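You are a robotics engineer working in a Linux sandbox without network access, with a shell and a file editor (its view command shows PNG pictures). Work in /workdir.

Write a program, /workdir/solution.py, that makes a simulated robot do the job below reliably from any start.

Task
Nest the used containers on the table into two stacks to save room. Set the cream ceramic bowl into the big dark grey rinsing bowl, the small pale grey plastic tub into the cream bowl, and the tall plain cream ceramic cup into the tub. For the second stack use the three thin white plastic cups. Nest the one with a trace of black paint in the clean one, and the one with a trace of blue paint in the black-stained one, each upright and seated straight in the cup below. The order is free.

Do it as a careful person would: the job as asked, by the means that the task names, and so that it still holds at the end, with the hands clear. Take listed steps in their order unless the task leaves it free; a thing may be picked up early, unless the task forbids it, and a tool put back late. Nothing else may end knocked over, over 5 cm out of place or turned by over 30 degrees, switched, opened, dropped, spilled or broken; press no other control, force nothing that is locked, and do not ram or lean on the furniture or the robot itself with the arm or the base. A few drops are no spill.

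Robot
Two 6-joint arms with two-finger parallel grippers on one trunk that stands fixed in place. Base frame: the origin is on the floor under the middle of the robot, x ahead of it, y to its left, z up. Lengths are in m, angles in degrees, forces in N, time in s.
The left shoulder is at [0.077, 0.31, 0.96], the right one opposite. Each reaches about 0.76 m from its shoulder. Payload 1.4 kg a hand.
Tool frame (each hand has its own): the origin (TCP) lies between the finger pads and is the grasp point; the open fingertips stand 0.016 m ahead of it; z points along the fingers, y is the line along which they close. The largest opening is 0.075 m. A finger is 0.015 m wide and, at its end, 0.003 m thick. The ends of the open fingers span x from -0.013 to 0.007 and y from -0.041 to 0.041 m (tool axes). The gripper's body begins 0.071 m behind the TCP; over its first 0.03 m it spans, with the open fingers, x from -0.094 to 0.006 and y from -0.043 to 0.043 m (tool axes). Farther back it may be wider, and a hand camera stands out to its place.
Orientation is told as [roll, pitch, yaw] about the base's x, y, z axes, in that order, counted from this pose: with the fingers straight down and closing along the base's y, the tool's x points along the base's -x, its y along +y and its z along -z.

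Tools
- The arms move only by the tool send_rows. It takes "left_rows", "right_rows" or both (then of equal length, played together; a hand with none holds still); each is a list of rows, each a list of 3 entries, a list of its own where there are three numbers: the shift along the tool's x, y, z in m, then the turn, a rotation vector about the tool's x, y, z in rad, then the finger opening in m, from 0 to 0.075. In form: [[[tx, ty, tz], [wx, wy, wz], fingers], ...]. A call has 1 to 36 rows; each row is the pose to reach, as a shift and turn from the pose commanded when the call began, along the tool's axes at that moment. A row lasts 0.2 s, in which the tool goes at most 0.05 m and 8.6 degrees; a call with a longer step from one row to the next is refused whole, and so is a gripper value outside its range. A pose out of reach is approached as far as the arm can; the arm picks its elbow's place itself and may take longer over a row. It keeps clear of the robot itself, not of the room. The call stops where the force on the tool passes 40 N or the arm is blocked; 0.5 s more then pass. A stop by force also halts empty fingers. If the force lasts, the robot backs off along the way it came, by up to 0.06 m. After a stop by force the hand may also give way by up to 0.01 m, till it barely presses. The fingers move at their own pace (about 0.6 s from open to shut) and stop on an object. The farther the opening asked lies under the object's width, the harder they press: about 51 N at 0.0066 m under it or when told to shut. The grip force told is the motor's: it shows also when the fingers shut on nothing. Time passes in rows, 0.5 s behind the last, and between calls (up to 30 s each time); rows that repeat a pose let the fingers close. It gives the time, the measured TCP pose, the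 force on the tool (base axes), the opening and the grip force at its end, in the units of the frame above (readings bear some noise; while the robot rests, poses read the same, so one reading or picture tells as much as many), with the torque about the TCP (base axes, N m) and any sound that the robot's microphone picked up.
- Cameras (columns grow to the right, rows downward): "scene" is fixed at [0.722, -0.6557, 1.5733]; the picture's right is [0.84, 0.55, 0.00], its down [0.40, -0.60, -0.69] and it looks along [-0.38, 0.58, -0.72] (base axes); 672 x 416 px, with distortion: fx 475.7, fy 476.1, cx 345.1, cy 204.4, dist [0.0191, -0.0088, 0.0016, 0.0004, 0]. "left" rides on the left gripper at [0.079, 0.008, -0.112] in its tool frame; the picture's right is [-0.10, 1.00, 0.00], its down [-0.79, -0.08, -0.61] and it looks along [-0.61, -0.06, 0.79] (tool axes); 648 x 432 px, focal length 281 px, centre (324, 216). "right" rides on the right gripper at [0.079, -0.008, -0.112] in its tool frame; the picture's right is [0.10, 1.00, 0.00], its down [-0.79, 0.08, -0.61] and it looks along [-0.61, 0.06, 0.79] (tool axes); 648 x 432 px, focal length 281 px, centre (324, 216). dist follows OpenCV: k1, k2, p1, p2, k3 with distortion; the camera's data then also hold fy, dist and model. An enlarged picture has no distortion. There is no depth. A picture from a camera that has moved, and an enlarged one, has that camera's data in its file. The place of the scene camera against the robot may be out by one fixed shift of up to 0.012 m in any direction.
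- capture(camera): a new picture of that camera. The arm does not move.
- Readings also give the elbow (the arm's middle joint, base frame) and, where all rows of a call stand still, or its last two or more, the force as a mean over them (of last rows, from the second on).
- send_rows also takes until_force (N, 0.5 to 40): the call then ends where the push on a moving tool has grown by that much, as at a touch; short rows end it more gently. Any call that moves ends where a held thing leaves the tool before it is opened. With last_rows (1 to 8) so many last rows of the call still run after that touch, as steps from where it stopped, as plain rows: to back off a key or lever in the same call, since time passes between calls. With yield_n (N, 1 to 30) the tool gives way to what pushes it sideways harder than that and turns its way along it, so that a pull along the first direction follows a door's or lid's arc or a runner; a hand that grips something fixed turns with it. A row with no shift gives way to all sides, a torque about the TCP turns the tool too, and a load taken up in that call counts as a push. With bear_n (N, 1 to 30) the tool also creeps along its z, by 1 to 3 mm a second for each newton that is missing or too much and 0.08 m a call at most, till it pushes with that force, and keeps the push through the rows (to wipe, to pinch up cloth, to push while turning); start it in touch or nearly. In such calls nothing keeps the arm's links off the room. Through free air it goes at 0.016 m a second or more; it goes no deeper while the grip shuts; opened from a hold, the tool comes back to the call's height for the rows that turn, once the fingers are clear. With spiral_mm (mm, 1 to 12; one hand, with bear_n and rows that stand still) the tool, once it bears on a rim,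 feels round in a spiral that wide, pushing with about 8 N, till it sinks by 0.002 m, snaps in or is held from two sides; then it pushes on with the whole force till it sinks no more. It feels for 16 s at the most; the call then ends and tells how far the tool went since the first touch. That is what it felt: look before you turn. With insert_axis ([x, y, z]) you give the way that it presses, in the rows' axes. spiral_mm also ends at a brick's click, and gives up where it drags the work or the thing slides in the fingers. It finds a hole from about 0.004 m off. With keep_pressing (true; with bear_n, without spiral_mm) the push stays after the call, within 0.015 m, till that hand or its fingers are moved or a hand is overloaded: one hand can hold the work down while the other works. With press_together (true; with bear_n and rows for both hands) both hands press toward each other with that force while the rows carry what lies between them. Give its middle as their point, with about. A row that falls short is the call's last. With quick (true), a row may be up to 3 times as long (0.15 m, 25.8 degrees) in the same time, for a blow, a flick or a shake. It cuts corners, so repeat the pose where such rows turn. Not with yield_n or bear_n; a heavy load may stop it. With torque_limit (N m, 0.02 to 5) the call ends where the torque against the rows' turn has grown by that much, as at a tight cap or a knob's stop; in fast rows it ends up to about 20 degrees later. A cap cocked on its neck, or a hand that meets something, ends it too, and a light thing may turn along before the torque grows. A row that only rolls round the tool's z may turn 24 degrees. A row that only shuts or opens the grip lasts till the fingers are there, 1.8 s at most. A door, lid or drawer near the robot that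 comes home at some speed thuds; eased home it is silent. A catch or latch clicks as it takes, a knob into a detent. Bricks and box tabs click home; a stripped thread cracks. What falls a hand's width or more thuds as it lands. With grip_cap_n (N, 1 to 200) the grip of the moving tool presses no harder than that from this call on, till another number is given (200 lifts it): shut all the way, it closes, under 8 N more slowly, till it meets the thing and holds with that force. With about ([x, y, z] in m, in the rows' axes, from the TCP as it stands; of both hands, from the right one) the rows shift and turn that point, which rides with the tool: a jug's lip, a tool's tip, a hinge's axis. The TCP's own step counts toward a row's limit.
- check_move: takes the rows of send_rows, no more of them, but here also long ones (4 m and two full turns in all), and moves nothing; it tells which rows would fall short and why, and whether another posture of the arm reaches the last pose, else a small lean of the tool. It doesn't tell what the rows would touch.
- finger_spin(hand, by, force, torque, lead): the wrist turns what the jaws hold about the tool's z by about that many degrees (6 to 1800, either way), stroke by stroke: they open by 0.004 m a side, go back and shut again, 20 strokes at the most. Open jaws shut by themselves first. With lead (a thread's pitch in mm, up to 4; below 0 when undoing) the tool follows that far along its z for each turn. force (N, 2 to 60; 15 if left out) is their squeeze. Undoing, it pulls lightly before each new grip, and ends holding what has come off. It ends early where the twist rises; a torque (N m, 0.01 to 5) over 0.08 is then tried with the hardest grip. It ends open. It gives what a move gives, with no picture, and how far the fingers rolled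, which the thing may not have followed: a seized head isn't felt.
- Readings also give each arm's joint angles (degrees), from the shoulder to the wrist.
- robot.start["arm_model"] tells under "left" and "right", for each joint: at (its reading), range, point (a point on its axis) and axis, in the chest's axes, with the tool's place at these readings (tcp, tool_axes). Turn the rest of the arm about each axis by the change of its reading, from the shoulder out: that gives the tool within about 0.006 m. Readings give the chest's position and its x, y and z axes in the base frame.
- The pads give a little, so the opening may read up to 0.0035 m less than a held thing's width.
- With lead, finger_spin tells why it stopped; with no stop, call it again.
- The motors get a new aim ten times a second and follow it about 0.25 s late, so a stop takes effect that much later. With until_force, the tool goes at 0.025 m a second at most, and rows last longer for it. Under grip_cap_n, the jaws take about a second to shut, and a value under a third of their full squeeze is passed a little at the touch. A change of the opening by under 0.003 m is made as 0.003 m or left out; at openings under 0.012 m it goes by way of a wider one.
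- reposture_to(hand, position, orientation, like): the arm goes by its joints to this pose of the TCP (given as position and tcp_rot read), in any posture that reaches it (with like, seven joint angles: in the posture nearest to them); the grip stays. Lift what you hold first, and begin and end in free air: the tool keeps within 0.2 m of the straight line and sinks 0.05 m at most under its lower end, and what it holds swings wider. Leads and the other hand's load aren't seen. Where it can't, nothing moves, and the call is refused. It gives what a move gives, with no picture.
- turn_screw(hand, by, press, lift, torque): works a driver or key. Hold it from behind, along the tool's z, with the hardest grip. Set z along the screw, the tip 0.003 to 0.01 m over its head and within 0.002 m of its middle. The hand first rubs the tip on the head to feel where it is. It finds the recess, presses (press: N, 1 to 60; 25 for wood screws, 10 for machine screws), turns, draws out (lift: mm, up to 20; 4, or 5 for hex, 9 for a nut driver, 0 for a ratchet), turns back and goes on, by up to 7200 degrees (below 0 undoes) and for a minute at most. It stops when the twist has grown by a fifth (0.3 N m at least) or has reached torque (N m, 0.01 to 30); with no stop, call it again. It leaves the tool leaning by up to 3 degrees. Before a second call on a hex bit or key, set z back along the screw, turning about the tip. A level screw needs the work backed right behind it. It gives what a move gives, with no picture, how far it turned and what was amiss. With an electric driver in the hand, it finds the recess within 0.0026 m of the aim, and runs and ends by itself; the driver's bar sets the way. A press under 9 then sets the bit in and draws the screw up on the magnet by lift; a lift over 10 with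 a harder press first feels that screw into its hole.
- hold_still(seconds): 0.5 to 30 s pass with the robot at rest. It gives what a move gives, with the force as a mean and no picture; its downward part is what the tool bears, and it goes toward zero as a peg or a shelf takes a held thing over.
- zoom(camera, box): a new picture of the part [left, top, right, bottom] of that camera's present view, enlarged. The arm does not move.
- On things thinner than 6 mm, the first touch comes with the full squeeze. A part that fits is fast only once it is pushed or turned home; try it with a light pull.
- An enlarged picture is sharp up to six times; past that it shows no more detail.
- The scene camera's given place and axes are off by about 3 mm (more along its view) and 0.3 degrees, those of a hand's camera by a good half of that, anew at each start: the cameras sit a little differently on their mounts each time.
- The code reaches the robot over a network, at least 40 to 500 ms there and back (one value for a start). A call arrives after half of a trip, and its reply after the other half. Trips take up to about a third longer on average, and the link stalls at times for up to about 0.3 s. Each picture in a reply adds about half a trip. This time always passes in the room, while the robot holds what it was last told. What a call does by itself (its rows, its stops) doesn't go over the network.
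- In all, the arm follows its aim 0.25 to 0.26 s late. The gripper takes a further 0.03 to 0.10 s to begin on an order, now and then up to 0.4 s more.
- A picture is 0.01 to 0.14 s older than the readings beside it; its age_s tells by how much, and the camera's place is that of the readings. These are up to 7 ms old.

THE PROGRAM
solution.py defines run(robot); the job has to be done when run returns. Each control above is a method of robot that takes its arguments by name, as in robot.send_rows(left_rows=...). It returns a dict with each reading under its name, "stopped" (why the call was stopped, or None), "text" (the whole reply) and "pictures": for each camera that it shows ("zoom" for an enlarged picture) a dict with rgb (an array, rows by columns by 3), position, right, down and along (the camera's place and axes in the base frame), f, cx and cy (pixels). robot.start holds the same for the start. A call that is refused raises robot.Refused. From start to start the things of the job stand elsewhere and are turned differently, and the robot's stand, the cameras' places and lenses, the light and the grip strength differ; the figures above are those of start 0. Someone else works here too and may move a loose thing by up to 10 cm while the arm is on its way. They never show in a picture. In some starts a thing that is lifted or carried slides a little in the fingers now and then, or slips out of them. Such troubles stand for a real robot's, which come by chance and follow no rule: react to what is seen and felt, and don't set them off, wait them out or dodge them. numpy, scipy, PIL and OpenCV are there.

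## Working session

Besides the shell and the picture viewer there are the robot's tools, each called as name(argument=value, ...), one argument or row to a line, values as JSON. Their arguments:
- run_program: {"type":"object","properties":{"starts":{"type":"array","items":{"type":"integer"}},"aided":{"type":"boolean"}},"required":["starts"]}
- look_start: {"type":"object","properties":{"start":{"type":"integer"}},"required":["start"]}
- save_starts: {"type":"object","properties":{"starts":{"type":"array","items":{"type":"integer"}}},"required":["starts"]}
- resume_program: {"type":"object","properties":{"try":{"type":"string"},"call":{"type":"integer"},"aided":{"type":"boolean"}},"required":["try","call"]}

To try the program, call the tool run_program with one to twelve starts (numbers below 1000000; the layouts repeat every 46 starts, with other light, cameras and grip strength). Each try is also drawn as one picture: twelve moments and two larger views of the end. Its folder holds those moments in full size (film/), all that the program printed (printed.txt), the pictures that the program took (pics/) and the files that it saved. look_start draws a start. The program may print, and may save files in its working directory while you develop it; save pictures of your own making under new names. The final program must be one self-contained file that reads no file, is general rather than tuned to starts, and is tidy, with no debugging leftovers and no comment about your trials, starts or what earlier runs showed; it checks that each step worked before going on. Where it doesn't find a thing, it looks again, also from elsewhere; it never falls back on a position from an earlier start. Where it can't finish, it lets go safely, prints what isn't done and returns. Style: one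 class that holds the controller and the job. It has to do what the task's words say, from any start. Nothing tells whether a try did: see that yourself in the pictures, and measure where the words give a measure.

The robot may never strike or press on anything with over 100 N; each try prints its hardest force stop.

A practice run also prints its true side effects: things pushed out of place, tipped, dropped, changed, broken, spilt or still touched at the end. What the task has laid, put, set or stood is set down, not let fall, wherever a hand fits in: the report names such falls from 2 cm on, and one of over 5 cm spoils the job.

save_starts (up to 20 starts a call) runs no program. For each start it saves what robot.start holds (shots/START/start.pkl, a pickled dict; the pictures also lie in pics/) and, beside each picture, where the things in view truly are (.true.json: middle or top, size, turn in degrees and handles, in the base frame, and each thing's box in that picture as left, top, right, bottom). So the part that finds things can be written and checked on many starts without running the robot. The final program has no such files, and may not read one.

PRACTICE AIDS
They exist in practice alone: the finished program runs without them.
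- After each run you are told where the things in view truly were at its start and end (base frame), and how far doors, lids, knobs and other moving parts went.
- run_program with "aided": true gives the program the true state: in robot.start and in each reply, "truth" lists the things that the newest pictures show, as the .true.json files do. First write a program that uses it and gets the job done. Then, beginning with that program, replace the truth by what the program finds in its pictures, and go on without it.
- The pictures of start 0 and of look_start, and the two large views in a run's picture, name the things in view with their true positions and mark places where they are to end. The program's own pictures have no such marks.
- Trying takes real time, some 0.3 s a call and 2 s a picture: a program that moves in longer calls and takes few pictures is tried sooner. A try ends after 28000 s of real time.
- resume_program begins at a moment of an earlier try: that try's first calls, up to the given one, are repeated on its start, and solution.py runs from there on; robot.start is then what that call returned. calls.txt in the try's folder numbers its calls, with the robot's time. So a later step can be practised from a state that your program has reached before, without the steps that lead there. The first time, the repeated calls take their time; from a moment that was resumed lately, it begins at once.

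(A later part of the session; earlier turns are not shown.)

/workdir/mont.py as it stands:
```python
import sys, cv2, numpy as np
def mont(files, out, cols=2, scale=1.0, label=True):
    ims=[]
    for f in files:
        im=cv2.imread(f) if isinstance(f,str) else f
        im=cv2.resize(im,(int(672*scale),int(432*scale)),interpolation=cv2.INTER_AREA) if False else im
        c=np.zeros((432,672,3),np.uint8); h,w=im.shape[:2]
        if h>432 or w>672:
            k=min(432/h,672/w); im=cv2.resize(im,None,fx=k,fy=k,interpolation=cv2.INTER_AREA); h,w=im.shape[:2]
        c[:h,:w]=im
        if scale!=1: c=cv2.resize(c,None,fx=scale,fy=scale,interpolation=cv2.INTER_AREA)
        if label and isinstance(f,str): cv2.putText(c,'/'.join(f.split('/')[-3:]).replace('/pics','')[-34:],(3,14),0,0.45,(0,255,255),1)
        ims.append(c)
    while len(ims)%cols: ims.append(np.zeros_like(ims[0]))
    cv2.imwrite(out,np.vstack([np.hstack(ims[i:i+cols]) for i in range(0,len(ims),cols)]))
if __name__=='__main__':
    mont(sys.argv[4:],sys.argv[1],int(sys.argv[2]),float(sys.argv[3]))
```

View /workdir/pics/m.png

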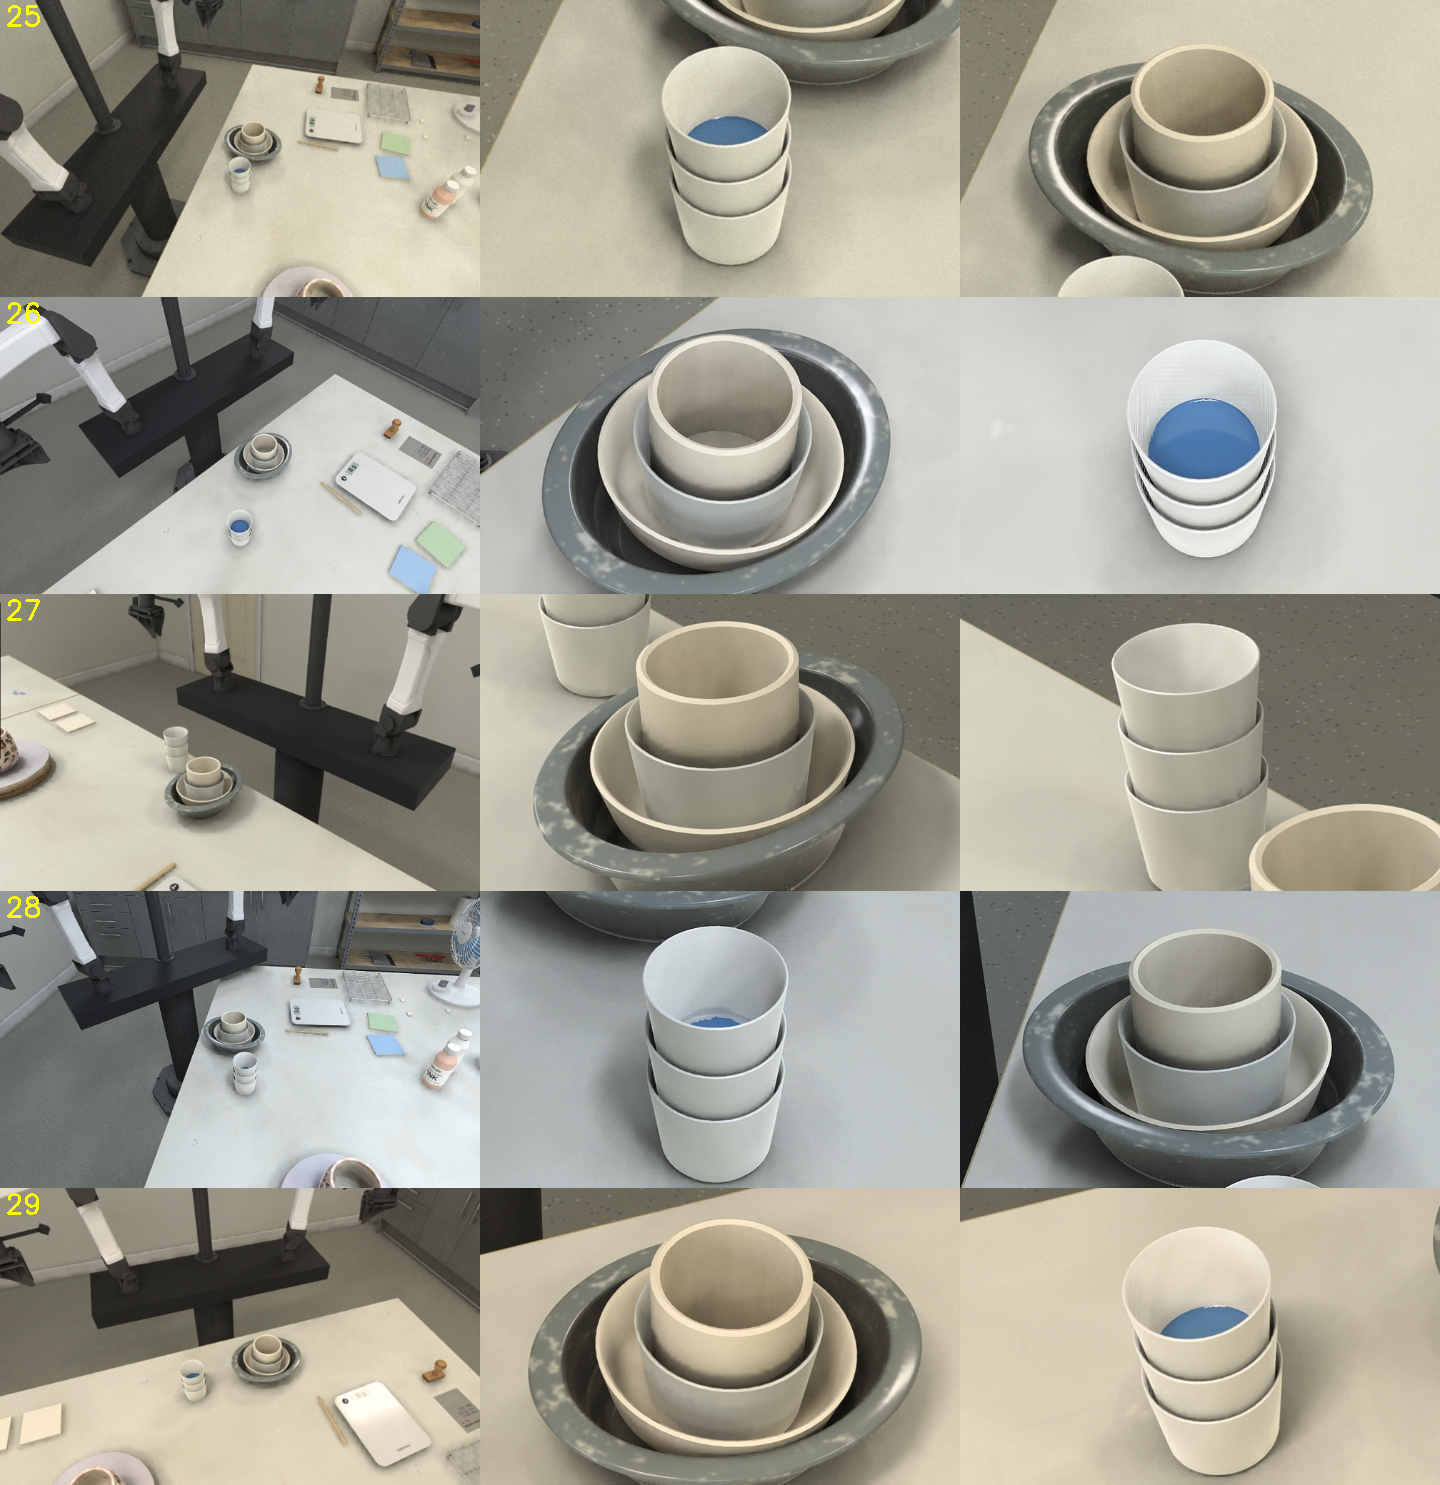

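run_program(
  starts=[30,31,32,33,34],
)

```text
start 30: the program ran to its end; ended at 388 s after 261 calls; force stops 0; side effects: none; picture: runs/035_start30/film.png
truly, at the start (base frame, m): blank bowl middle [0.347, 0.098, 0.778], turned 144.0 degrees; grey rinsing bowl middle [0.539, 0.021, 0.782], turned -135.0 degrees; shard tub middle [0.481, 0.198, 0.78], turned -45.0 degrees; blank cup middle [0.764, 0.13, 0.795], turned 153.0 degrees; black paint cup middle [0.658, -0.255, 0.778], turned 129.0 degrees; mixing cup middle [0.632, -0.12, 0.778], turned -136.0 degrees; blue paint cup middle [0.79, -0.164, 0.778], turned -134.0 degrees; kitchen scale tare button middle [0.565, 0.239, 0.769], slid to -0.0 (shut 0.0, open 0.002); rubber stamp middle [0.346, 0.46, 0.789], turned -45.0 degrees; kitchen scale middle [0.58, 0.34, 0.759], turned -41.0 degrees; wooden stirring stick middle [0.629, 0.219, 0.754], turned 45.0 degrees
truly, at the end (base frame, m): blank bowl middle [0.541, 0.02, 0.79], turned 81.0 degrees; grey rinsing bowl middle [0.541, 0.02, 0.782], turned -134.0 degrees; shard tub middle [0.542, 0.019, 0.807], turned -62.0 degrees; blank cup middle [0.542, 0.02, 0.826], turned 126.0 degrees; black paint cup middle [0.636, -0.119, 0.81], turned 131.0 degrees; mixing cup middle [0.636, -0.119, 0.778], turned -135.0 degrees; blue paint cup middle [0.637, -0.119, 0.842], turned -65.0 degrees; rubber stamp middle [0.346, 0.46, 0.789], turned -45.0 degrees; order ticket middle [0.431, 0.545, 0.751], its own corners [[0.356, 0.528, 0.75], [0.423, 0.468, 0.75], [0.506, 0.561, 0.75], [0.439, 0.621, 0.75]], 100% lying open
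truly, parts that move: kitchen scale tare button slides from 0 (shut) to 2 (open) mm: -0 at the start, -0 to -0 on the way, -0 at the end; lilac turntable turns from 0 (shut) to 360 (open) degrees: -0 at the start, -0 to -0 on the way, -0 at the end

start 31: the program ran to its end; ended at 948 s after 505 calls; force stops 0; side effects: something was spilt; picture: runs/035_start31/film.png
truly, at the start (base frame, m): blank bowl middle [0.279, 0.136, 0.778], turned -120.0 degrees; grey rinsing bowl middle [0.494, -0.07, 0.782], turned -57.0 degrees; shard tub middle [0.481, 0.198, 0.78], turned -45.0 degrees; blank cup middle [0.727, 0.161, 0.795], turned 5.0 degrees; black paint cup middle [0.794, -0.269, 0.778], turned 102.0 degrees; mixing cup middle [0.663, -0.004, 0.778], turned 38.0 degrees; blue paint cup middle [0.742, -0.105, 0.778], turned 164.0 degrees; kitchen scale tare button middle [0.565, 0.238, 0.769], slid to -0.0 (shut 0.0, open 0.002); rubber stamp middle [0.346, 0.46, 0.789], turned -45.0 degrees; kitchen scale middle [0.58, 0.339, 0.759], turned -41.0 degrees; wooden stirring stick middle [0.629, 0.219, 0.754], turned 45.0 degrees
truly, at the end (base frame, m): blank bowl middle [0.491, -0.072, 0.786], turned -132.0 degrees; grey rinsing bowl middle [0.492, -0.071, 0.782], turned -56.0 degrees; shard tub middle [0.494, -0.075, 0.803], turned -82.0 degrees; blank cup middle [0.493, -0.073, 0.822], turned -45.0 degrees; mixing cup middle [0.663, -0.004, 0.778], turned 38.0 degrees; rubber stamp middle [0.346, 0.46, 0.789], turned -45.0 degrees; order ticket middle [0.431, 0.544, 0.751], its own corners [[0.356, 0.528, 0.75], [0.423, 0.468, 0.75], [0.507, 0.561, 0.75], [0.44, 0.621, 0.75]], 100% lying open
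truly, parts that move: kitchen scale tare button slides from 0 (shut) to 2 (open) mm: -0 at the start, -0 to -0 on the way, -0 at the end; lilac turntable turns from 0 (shut) to 360 (open) degrees: -0 at the start, -0 to -0 on the way, -0 at the end
Setback: the black cup is no longer where it was.
Setback: the black cup is no longer where it was.
Setback: the cup is no longer where it was.
Not done: the black cup isn't in the clean cup.
Not done: the blue cup isn't in the black cup.

start 32: the program ran to its end; ended at 419 s after 262 calls; force stops 0; side effects: none; picture: runs/035_start32/film.png
truly, at the start (base frame, m): blank bowl middle [0.385, 0.208, 0.778], turned 135.0 degrees; grey rinsing bowl middle [0.507, -0.068, 0.782], turned -99.0 degrees; shard tub middle [0.58, 0.15, 0.78], turned -90.0 degrees; blank cup middle [0.697, -0.071, 0.795], turned 32.0 degrees; black paint cup middle [0.41, -0.277, 0.778], turned 46.0 degrees; mixing cup middle [0.514, -0.258, 0.778], turned -159.0 degrees; blue paint cup middle [0.512, -0.432, 0.778], turned 40.0 degrees
truly, at the end (base frame, m): blank bowl middle [0.507, -0.067, 0.79], turned 123.0 degrees; grey rinsing bowl middle [0.507, -0.068, 0.782], turned -99.0 degrees; shard tub middle [0.507, -0.067, 0.807], turned -135.0 degrees; blank cup middle [0.508, -0.067, 0.826], turned 15.0 degrees; black paint cup middle [0.514, -0.258, 0.809], turned 36.0 degrees; mixing cup middle [0.514, -0.258, 0.778], turned -159.0 degrees; blue paint cup middle [0.514, -0.258, 0.841], turned 63.0 degrees; blank tile middle [0.45, -0.7, 0.754], turned -90.0 degrees
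truly, parts that move: lilac turntable turns from 0 (shut) to 360 (open) degrees: -0 at the start, -0 to -0 on the way, -0 at the end; kitchen scale tare button slides from 0 (shut) to 2 (open) mm: -0 at the start, -0 to -0 on the way, -0 at the end

start 33: the program ran to its end; ended at 397 s after 260 calls; force stops 0; side effects: none; picture: runs/035_start33/film.png
truly, at the start (base frame, m): blank bowl middle [0.335, 0.236, 0.778], turned -101.0 degrees; grey rinsing bowl middle [0.447, 0.009, 0.782], turned 85.0 degrees; shard tub middle [0.53, 0.2, 0.78], turned -90.0 degrees; blank cup middle [0.689, -0.037, 0.795], turned -174.0 degrees; black paint cup middle [0.292, -0.174, 0.778], turned 170.0 degrees; mixing cup middle [0.484, -0.22, 0.778], turned -87.0 degrees; blue paint cup middle [0.473, -0.348, 0.778], turned -68.0 degrees; kitchen scale tare button middle [0.618, 0.169, 0.769], slid to -0.0 (shut 0.0, open 0.002); wooden stirring stick middle [0.65, 0.11, 0.754], turned 0.0 degrees
truly, at the end (base frame, m): blank bowl middle [0.454, 0.018, 0.787], turned -124.0 degrees; grey rinsing bowl middle [0.453, 0.014, 0.782], turned 85.0 degrees; shard tub middle [0.454, 0.017, 0.804], turned -114.0 degrees; blank cup middle [0.454, 0.017, 0.823], turned -163.0 degrees; black paint cup middle [0.486, -0.219, 0.809], turned 116.0 degrees; mixing cup middle [0.486, -0.219, 0.778], turned -90.0 degrees; blue paint cup middle [0.486, -0.219, 0.842], turned -52.0 degrees; blank tile middle [0.4, -0.65, 0.754], turned -90.0 degrees; blank tile middle [0.4, -0.78, 0.754], turned -90.0 degrees
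truly, parts that move: kitchen scale tare button slides from 0 (shut) to 2 (open) mm: -0 at the start, -0 to -0 on the way, -0 at the end; lilac turntable turns from 0 (shut) to 360 (open) degrees: -0 at the start, -0 to -0 on the way, -0 at the end

start 34: the program ran to its end; ended at 307 s after 224 calls; force stops 0; side effects: none; picture: runs/035_start34/film.png
truly, at the start (base frame, m): blank bowl middle [0.364, 0.265, 0.778], turned -83.0 degrees; grey rinsing bowl middle [0.432, -0.073, 0.782], turned -12.0 degrees; shard tub middle [0.58, 0.15, 0.78], turned -90.0 degrees; blank cup middle [0.73, -0.24, 0.795], turned -50.0 degrees; black paint cup middle [0.358, -0.274, 0.778], turned 146.0 degrees; mixing cup middle [0.475, -0.281, 0.778], turned -92.0 degrees; blue paint cup middle [0.522, -0.402, 0.778], turned 166.0 degrees
truly, at the end (base frame, m): blank bowl middle [0.43, -0.071, 0.789], turned -173.0 degrees; grey rinsing bowl middle [0.433, -0.073, 0.782], turned -12.0 degrees; shard tub middle [0.434, -0.072, 0.806], turned -118.0 degrees; blank cup middle [0.433, -0.072, 0.825], turned -44.0 degrees; black paint cup middle [0.479, -0.283, 0.809], turned 136.0 degrees; mixing cup middle [0.479, -0.282, 0.778], turned -93.0 degrees; blue paint cup middle [0.479, -0.283, 0.841], turned -178.0 degrees; blank tile middle [0.45, -0.7, 0.754], turned -90.0 degrees
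truly, parts that move: kitchen scale tare button slides from 0 (shut) to 2 (open) mm: -0 at the start, -0 to -0 on the way, -0 at the end; lilac turntable turns from 0 (shut) to 360 (open) degrees: -0 at the start, -0 to -0 on the way, -0 at the end
```

View /workdir/runs/035_start31/film.png

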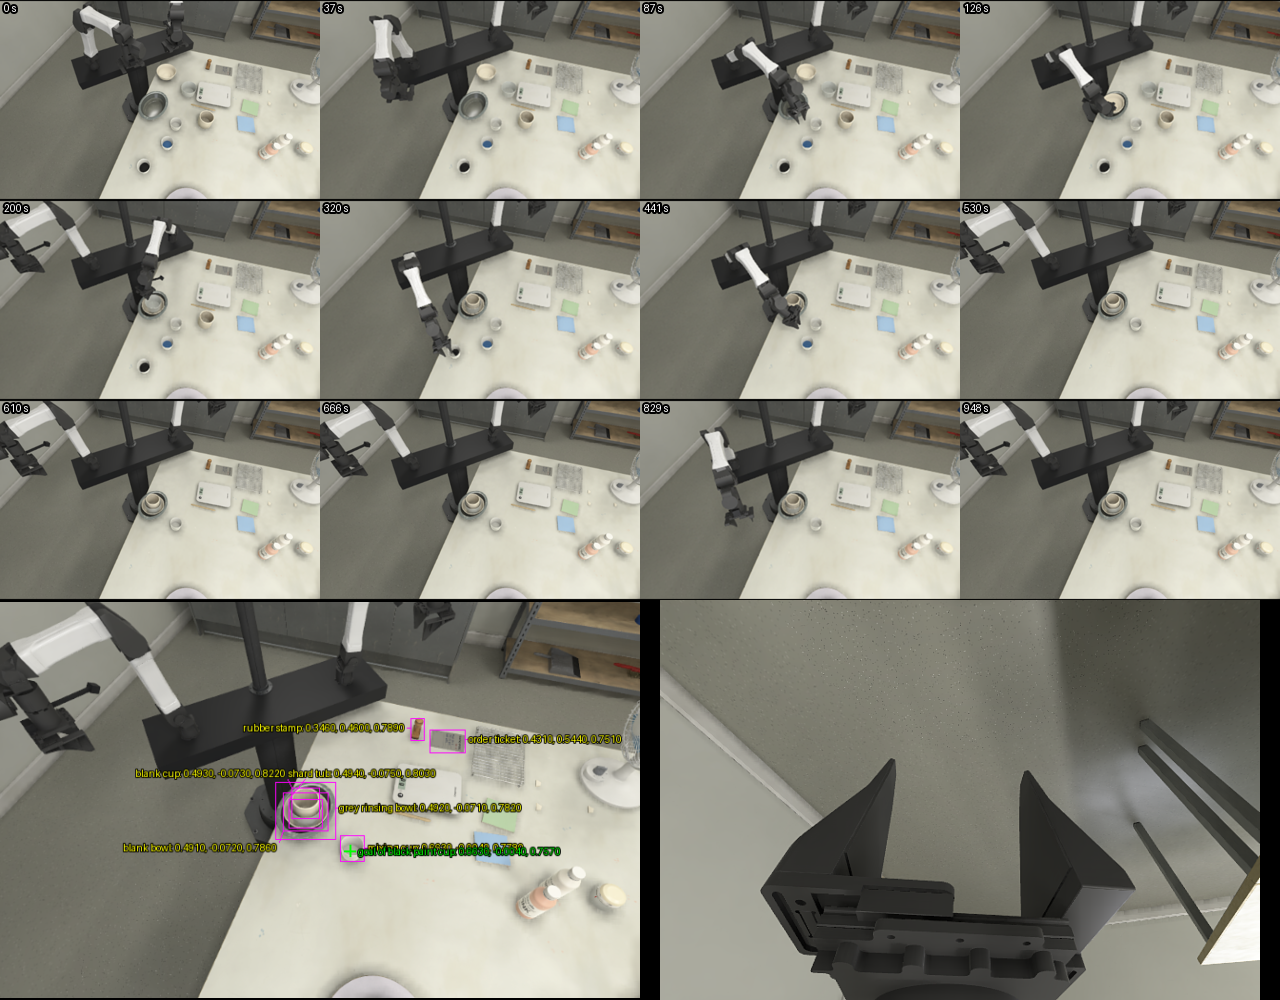

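```bash
cd /workdir; ls runs/035_start31/pics | grep png | tr '\n' ' '; echo; grep -n "capture\|zoom" runs/035_start31/calls.txt | awk '{print $1,$2,$4}' | cut -d: -f2 | tr '\n' ';'
```

```text
000_left.png 000_right.png 000_scene.png 004_scene.png 005_zoom.png 007_zoom.png 008_zoom.png 009_zoom.png 010_zoom.png 011_zoom.png 012_zoom.png 013_scene.png 014_zoom.png 015_zoom.png 016_scene.png 017_scene.png 018_zoom.png 019_zoom.png 020_zoom.png 021_zoom.png 022_zoom.png 023_zoom.png 024_zoom.png 025_zoom.png 026_zoom.png 027_zoom.png 028_zoom.png 029_zoom.png 032_right.png 036_right.png 040_right.png 045_right.png 049_right.png 053_right.png 056_right.png 060_right.png 063_right.png 066_right.png 069_right.png 073_right.png 076_right.png 082_right.png 086_right.png 090_right.png 095_right.png 100_right.png 102_right.png 103_zoom.png 106_right.png 114_right.png 123_right.png 130_left.png 134_left.png 137_left.png 140_left.png 145_left.png 150_left.png 152_left.png 153_zoom.png 157_left.png 160_left.png 162_left.png 169_left.png 178_left.png 183_left.png 185_left.png 190_left.png 195_left.png 200_left.png 203_left.png 205_left.png 206_zoom.png 208_left.png 216_left.png 224_left.png 230_right.png 233_right.png 237_right.png 245_right.png 248_right.png 251_right.png 256_right.png 263_right.png 267_right.png 270_right.png 274_right.png 282_right.png 283_zoom.png 287_scene.png 288_zoom.png 289_zoom.png 290_zoom.png 291_zoom.png 292_zoom.png 293_scene.png 294_zoom.png 297_right.png 300_right.png 304_right.png 307_scene.png 308_zoom.png 309_zoom.png 310_zoom.png 311_zoom.png 313_right.png 317_right.png 319_right.png 321_right.png 323_right.png 327_right.png 331_right.png 332_zoom.png 335_right.png 339_right.png 347_right.png 350_right.png 354_right.png 358_right.png 366_right.png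 369_right.png 373_right.png 377_right.png 384_right.png 385_zoom.png 390_scene.png 391_zoom.png 392_zoom.png 393_zoom.png 394_zoom.png 395_zoom.png 396_zoom.png 397_zoom.png 398_zoom.png 399_zoom.png 400_zoom.png 401_scene.png 402_zoom.png 405_right.png 407_scene.png 408_zoom.png 409_zoom.png 410_zoom.png 411_zoom.png 413_right.png 415_right.png 418_right.png 422_right.png 424_right.png 426_right.png 429_right.png 432_right.png 437_scene.png 438_zoom.png 439_zoom.png 440_zoom.png 441_zoom.png 442_zoom.png 443_scene.png 444_zoom.png 445_zoom.png 447_right.png 448_right.png 450_right.png 451_right.png 453_right.png 457_right.png 459_right.png 460_right.png 463_scene.png 464_zoom.png 465_zoom.png 466_zoom.png 467_zoom.png 468_zoom.png 469_zoom.png 470_zoom.png 471_zoom.png 474_right.png 476_right.png 479_right.png 484_right.png 488_right.png 492_right.png 496_right.png 497_right.png 500_right.png 503_right.png 505_right.png 506_right.png 510_right.png 512_right.png 513_right.png 516_right.png 520_right.png 523_right.png 527_right.png 531_right.png 534_right.png 536_right.png 539_right.png 541_right.png 544_right.png 551_left.png 555_scene.png 556_zoom.png 
3 7.9 capture;4 16.3 zoom;5 16.6 zoom;6 17.0 zoom;7 17.4 zoom;8 17.8 zoom;9 18.2 zoom;10 18.6 zoom;11 18.9 capture;12 20.2 zoom;13 20.5 zoom;14 20.9 capture;15 21.1 capture;16 21.3 zoom;17 21.5 zoom;18 21.7 zoom;19 21.9 zoom;20 22.1 zoom;21 22.3 zoom;22 22.5 zoom;23 22.7 zoom;24 23.9 zoom;25 24.9 zoom;26 25.6 zoom;27 26.0 zoom;29 31.7 capture;32 37.8 capture;35 43.4 capture;39 50.3 capture;42 56.8 capture;45 60.4 capture;48 63.7 capture;51 67.1 capture;54 70.4 capture;56 72.8 capture;59 76.1 capture;62 80.0 capture;65 83.4 capture;69 92.5 capture;73 97.0 capture;76 100.3 capture;80 105.9 capture;84 114.7 capture;86 116.9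 capture;87 117.7 zoom;89 119.3 capture;96 127.1 capture;104 137.5 capture;109 155.1 capture;112 159.8 capture;115 163.2 capture;118 166.5 capture;122 171.8 capture;126 180.1 capture;128 182.3 capture;129 183.1 zoom;133 187.2 capture;135 189.1 capture;137 191.0 capture;144 198.8 capture;152 209.0 capture;156 215.6 capture;158 219.6 capture;162 223.7 capture;167 230.7 capture;171 239.0 capture;174 243.1 capture;176 245.4 capture;177 246.4 zoom;179 247.9 capture;186 256.0 capture;193 264.9 capture;198 283.9 capture;201 290.7 capture;205 294.9 capture;212 309.7 capture;215 314.4 capture;218 317.8 capture;222 322.1 capture;229 333.9 capture;232 338.6 capture;235 341.9 capture;239 346.2 capture;246 357.8 capture;247 358.4 zoom;251 364.8 capture;252 365.0 zoom;253 365.5 zoom;254 365.9 zoom;255 367.4 zoom;256 367.7 zoom;257 368.1 capture;258 368.3 zoom;261 377.8 capture;264 381.7 capture;267 388.6 capture;270 394.4 capture;271 394.6 zoom;272 394.8 zoom;273 395.0 zoom;274 395.2 zoom;276 403.0 capture;279 420.3 capture;281 423.4 capture;283 425.3 capture;285 427.2 capture;289 431.9 capture;292 442.6 capture;293 443.1 zoom;296 448.3 capture;300 452.6 capture;307 466.1 capture;310 471.2 capture;314 475.8 capture;318 480.1 capture;325 491.8 capture;328 497.1 capture;332 501.2 capture;336 505.4 capture;343 517.1 capture;344 517.6 zoom;348 524.1 capture;349 524.3 zoom;350 524.7 zoom;351 525.0 zoom;352 527.0 zoom;353 527.3 zoom;354 527.6 zoom;355 527.9 zoom;356 529.0 zoom;357 529.4 zoom;358 529.7 zoom;359 530.0 capture;360 530.2 zoom;363 538.6 capture;365 546.0 capture;366 546.2 zoom;367 546.4 zoom;368 546.5 zoom;369 546.7 zoom;371 558.1 capture;373 566.7 capture;376 572.3 capture;379 579.6 capture;381 581.9 capture;383 587.8 capture;386 594.7 capture;389 601.5 capture;393 610.2 capture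;394 610.5 zoom;395 610.9 zoom;396 612.9 zoom;397 613.2 zoom;398 613.5 zoom;399 613.9 capture;400 614.0 zoom;401 614.2 zoom;403 622.7 capture;404 626.6 capture;406 632.7 capture;407 637.2 capture;409 640.9 capture;412 649.7 capture;414 655.3 capture;415 658.4 capture;418 665.6 capture;419 665.8 zoom;420 666.0 zoom;421 666.2 zoom;422 666.4 zoom;423 666.6 zoom;424 666.8 zoom;425 667.0 zoom;426 667.2 zoom;429 679.3 capture;431 685.6 capture;434 693.9 capture;438 702.5 capture;442 717.2 capture;446 729.9 capture;449 743.1 capture;450 748.1 capture;453 765.9 capture;456 774.2 capture;458 781.5 capture;459 787.5 capture;462 802.5 capture;464 810.1 capture;465 814.5 capture;468 818.0 capture;471 829.1 capture;474 842.2 capture;478 854.6 capture;482 864.6 capture;484 876.4 capture;486 882.7 capture;489 888.9 capture;491 892.2 capture;494 903.6 capture;500 928.8 capture;504 947.4 capture;505 947.6 zoom;
```

```bash
cd /workdir && P=runs/035_start31/pics; python3 mont.py pics/m.png 4 0.62 $P/004_scene.png $P/251_right.png $P/256_right.png $P/263_right.png $P/270_right.png $P/274_right.png $P/282_right.png $P/283_zoom.png $P/287_scene.png $P/327_right.png $P/339_right.png $P/347_right.png $P/358_right.png $P/366_right.png $P/377_right.png $P/384_right.png; sed -n '/^def looks_bare/,/^def /p' src/b_vision.py; grep -n "WORK_AREA =" src/*.py
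```

```text
def looks_bare(view, spot, others):
    """Whether the table is plain and light where a container is to stand."""
    form = spot.shape
    disc = np.concatenate([ring(form, r, -form.height, 36) for r in np.arange(0.005, form.radius + 0.025, 0.005)])
    colours = colours_at(view, apply(spot.pose, disc), others)
    if len(colours) < 0.7 * len(disc):
        return False
    usual = np.median(colours, 0)
    return np.abs(colours / usual - 1).max() < 0.12 and usual[1] > 0.7 * np.percentile(view.rgb[..., 1], 90)


def floor_marks(view, cup, others):
src/a_base.py:20:WORK_AREA = ((0.12, 0.98), (-0.8, 0.8))
```

View /workdir/pics/m.png

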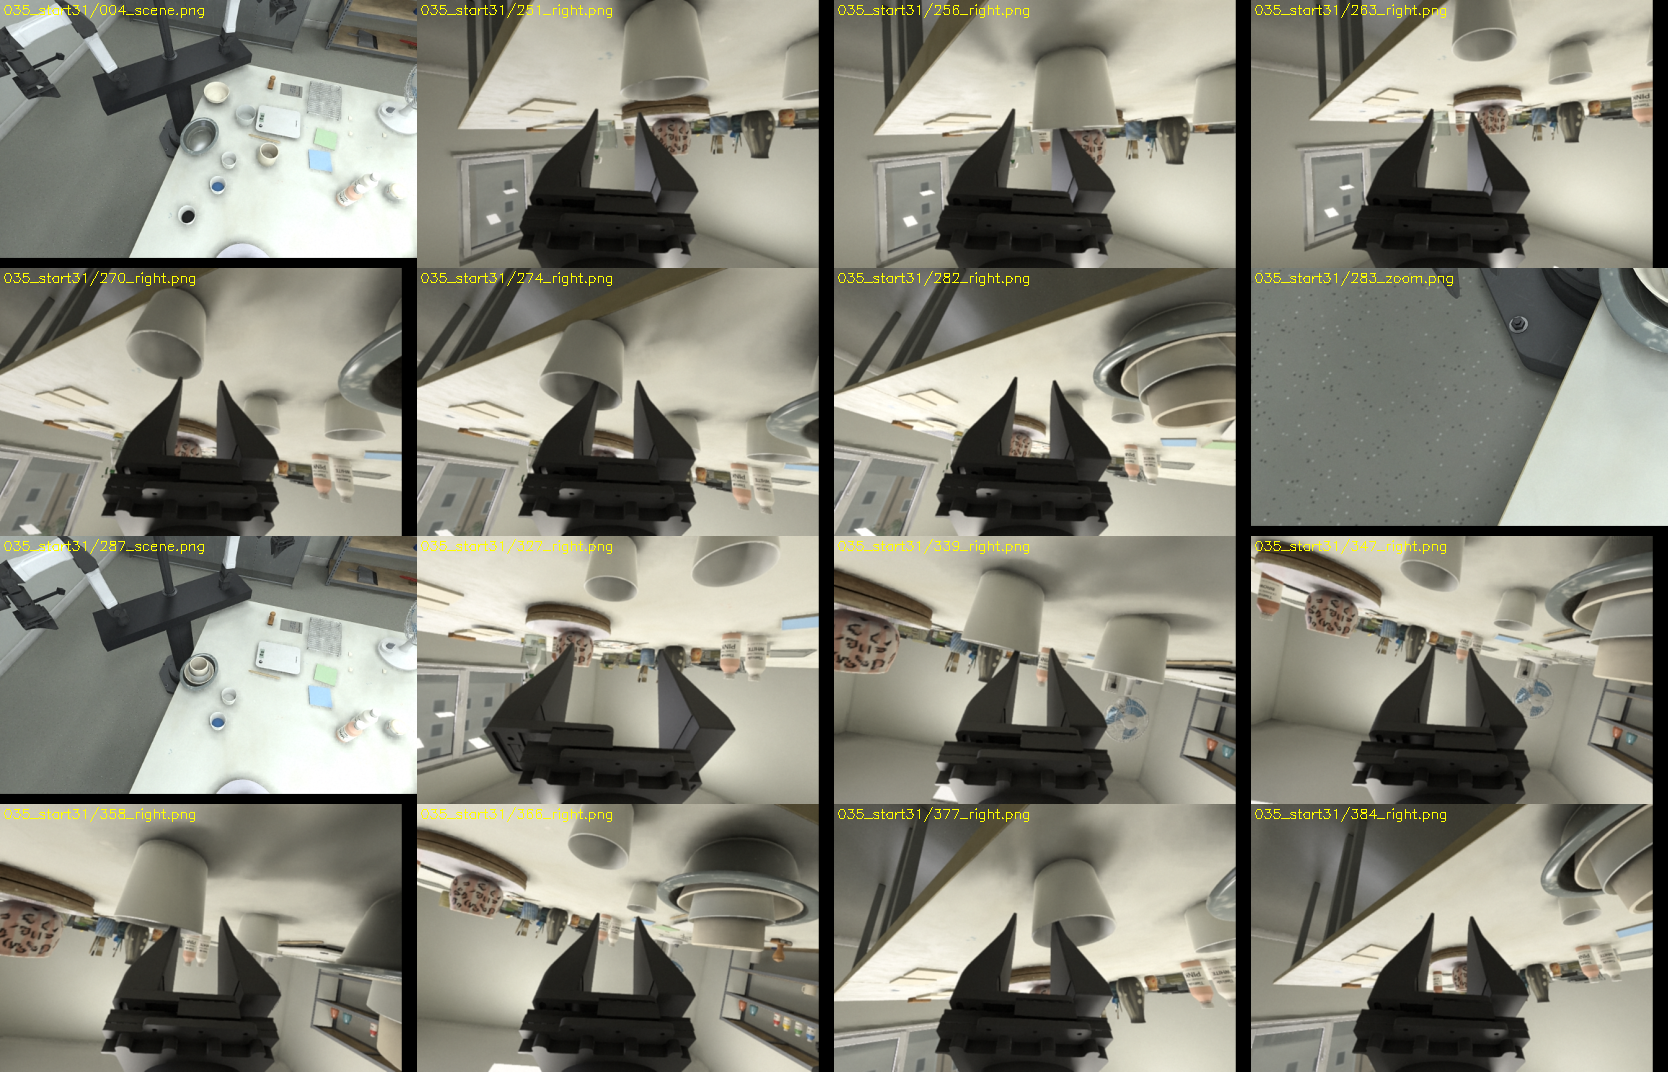

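save_starts(
  starts=[20,21,22,23,24,25,26,27,28,29,30,31,32,33,34],
)

```text
shots/20: start.pkl, pics/000_scene.true.json, pics/000_right.true.json, pics/000_left.true.json
shots/21: start.pkl, pics/000_scene.true.json, pics/000_right.true.json, pics/000_left.true.json
shots/22: start.pkl, pics/000_scene.true.json, pics/000_right.true.json, pics/000_left.true.json
shots/23: start.pkl, pics/000_scene.true.json, pics/000_right.true.json, pics/000_left.true.json
shots/24: start.pkl, pics/000_scene.true.json, pics/000_right.true.json, pics/000_left.true.json
shots/25: start.pkl, pics/000_scene.true.json, pics/000_right.true.json, pics/000_left.true.json
shots/26: start.pkl, pics/000_scene.true.json, pics/000_right.true.json, pics/000_left.true.json
shots/27: start.pkl, pics/000_scene.true.json, pics/000_right.true.json, pics/000_left.true.json
shots/28: start.pkl, pics/000_scene.true.json, pics/000_right.true.json, pics/000_left.true.json
shots/29: start.pkl, pics/000_scene.true.json, pics/000_right.true.json, pics/000_left.true.json
shots/30: start.pkl, pics/000_scene.true.json, pics/000_right.true.json, pics/000_left.true.json
shots/31: start.pkl, pics/000_scene.true.json, pics/000_right.true.json, pics/000_left.true.json
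shots/32: start.pkl, pics/000_scene.true.json, pics/000_right.true.json, pics/000_left.true.json
shots/33: start.pkl, pics/000_scene.true.json, pics/000_right.true.json, pics/000_left.true.json
shots/34: start.pkl, pics/000_scene.true.json, pics/000_right.true.json, pics/000_left.true.json
```

```bash
cd /workdir && cat tools_common.py; cat src/a_base.py
```

```text
import pickle, json, numpy as np, cv2, glob, os
def load(s):
    d=pickle.load(open(f'shots/{s}/start.pkl','rb'))
    T={}
    for c in ('scene','left','right'):
        for t in json.load(open(f'shots/{s}/pics/000_{c}.true.json'))['things']:
            if t['name'] not in T or 'size' not in T[t['name']]: T[t['name']]=t
    return d,T
def starts(): return sorted(int(os.path.basename(p)) for p in glob.glob('shots/*'))
"""Nest the containers on the table into two stacks.

Every container is a known shape of revolution.  Its outline is fitted to the edges in the pictures: the
scene camera gives a map of the table, the hand cameras tie each arm to that map and show how a thing
sits in the fingers.  A container is carried by a pinch on its wall, just under the rim.
"""
from collections import Counter
from itertools import product

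import cv2
import numpy as np
from scipy.linalg import block_diag
from scipy.ndimage import maximum_filter
from scipy.spatial.transform import Rotation

TABLE = 0.75
UP = np.array([0.0, 0.0, 1.0])
TOOL_DOWN = np.diag([-1.0, 1.0, -1.0])
HANDS = ("left", "right")
WORK_AREA = ((0.12, 0.98), (-0.8, 0.8))


class Record:
    """Named values; two records are equal only if they are the same one."""

    def __init__(self, **values):
        self.__dict__.update(values)


def shape(profile, inner, oval=1.0, pinch=0.0, seat=0.0, hub=0.0):
    """A container's shape, told in mm.

    profile is the outside as (radius, height) from the rim to the foot, inner the radius inside the rim,
    pinch how far the fingers reach down the wall, and seat how far the foot stands above that of its host.
    hub is the height, on its axis, of the point on which a guest has to be centred to stand upright.
    """
    wall = np.array(profile) / 1000.0
    height = wall[0, 1]
    wall[:, 1] -= height
    return Record(wall=wall, radius=wall[0, 0], height=height, inner=inner / 1000.0, oval=oval,
                  pinch=pinch / 1000.0, seat=seat / 1000.0, hub=hub / 1000.0)


SHAPES = {
    "basin": shape([(107.8, 63), (93.5, 60), (70, 0)], 91.5, oval=0.785),
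    "bowl": shape([(70, 55), (68, 44), (63.5, 31), (55.5, 19), (45, 10), (33, 4), (28, 0)], 67.2,
                  pinch=24, seat=12, hub=70),
    "tub": shape([(49.8, 59.5), (43.4, 2), (41.6, 0)], 48.2, pinch=22, seat=15, hub=20),
    "mug": shape([(42, 88.5), (40.3, 14), (38.8, 6), (35, 0)], 36.7, pinch=22, seat=4),
    "cup": shape([(33.9, 54.7), (27.5, 1), (26.5, 0)], 32.7, pinch=18, seat=31, hub=40),
}


# ---------------------------------------------------------------------------------------------- geometry

def unit(v):
    return v / np.maximum(np.linalg.norm(v, axis=-1, keepdims=True), 1e-12)


def turn(vector):
    return Rotation.from_rotvec(np.reshape(vector, (-1, 3))).as_matrix().reshape(np.shape(vector) + (3,))


def turn_of(matrix):
    return Rotation.from_matrix(matrix.reshape(-1, 3, 3)).as_rotvec().reshape(matrix.shape[:-1])


def frame(position, axes=np.eye(3)):
    position = np.asarray(position, float)
    out = np.zeros(np.broadcast_shapes(position.shape[:-1], axes.shape[:-2]) + (4, 4))
    out[..., :3, :3], out[..., :3, 3], out[..., 3, 3] = axes, position, 1.0
    return out


def inverse(pose):
    return np.linalg.inv(pose)


def apply(pose, points):
    """Points after one rigid move, or after each of many."""
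    shift = pose[:3, 3] if pose.ndim == 2 else pose[..., None, :3, 3]
    return points @ np.swapaxes(pose[..., :3, :3], -1, -2) + shift


def motion(twist, pivot):
    """The rigid move that turns by twist[3:] about the pivot and then shifts by twist[:3]."""
    axes = turn(twist[..., 3:])
    return frame(pivot + twist[..., :3] - axes @ pivot, axes)


def nudged(pose, twist):
    """A pose turned on the spot and shifted, both in the base's axes."""
    return frame(pose[..., :3, 3] + twist[..., :3], turn(twist[..., 3:]) @ pose[..., :3, :3])


def shifted(pose, shift):
    return frame(pose[..., :3, 3] + shift, pose[..., :3, :3])


def twist_between(start, end):
    """The twist by which start is nudged into end."""
    return np.concatenate([end[..., :3, 3] - start[..., :3, 3],
                           turn_of(end[..., :3, :3] @ np.swapaxes(start[..., :3, :3], -1, -2))], -1)


def box_points(x, y, z):
    return np.stack(np.meshgrid(x, y, z), -1).reshape(-1, 3)


def lean_of(pose):
    """Degrees by which a container's axis is off the vertical."""
    return np.degrees(np.arccos(np.clip(pose[2, 2], -1, 1)))


def is_fallen(thing):
    return lean_of(thing.pose) > 12


def body(kind, pose):
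    """A container; the pose has its origin in the middle of the rim and its z along the axis."""
    return Record(kind=kind, shape=SHAPES[kind], pose=pose, name=kind, host=None, marks=np.zeros(3))


def apart(one, other):
    return np.linalg.norm(one.pose[:2, 3] - other.pose[:2, 3])


def ring(form, radius, z, count=72):
    angle = np.linspace(0, 2 * np.pi, count, endpoint=False)
    return np.stack([radius * np.cos(angle), radius * form.oval * np.sin(angle), np.full(count, z)], -1)


def radial(thing, points):
    """Distance from the axis (an oval is made round) and height over the rim of points."""
    local = apply(inverse(thing.pose), points)
    return np.hypot(local[..., 0], local[..., 1] / thing.shape.oval), local[..., 2]


def wall_radius(form, z):
    return np.interp(z, form.wall[::-1, 1], form.wall[::-1, 0])


def skin(form):
    """Points all over the outside of a container."""
    return np.concatenate([ring(form, wall_radius(form, z), z, 20) for z in np.linspace(0, -form.height, 5)])


def lowest_of(thing):
    return apply(thing.pose, skin(thing.shape))[:, 2].min()


def foot_of(thing):
    return apply(thing.pose, -UP * thing.shape.height)


def moved(things, move):
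    return [body(thing.kind, move @ thing.pose) for thing in things]
```

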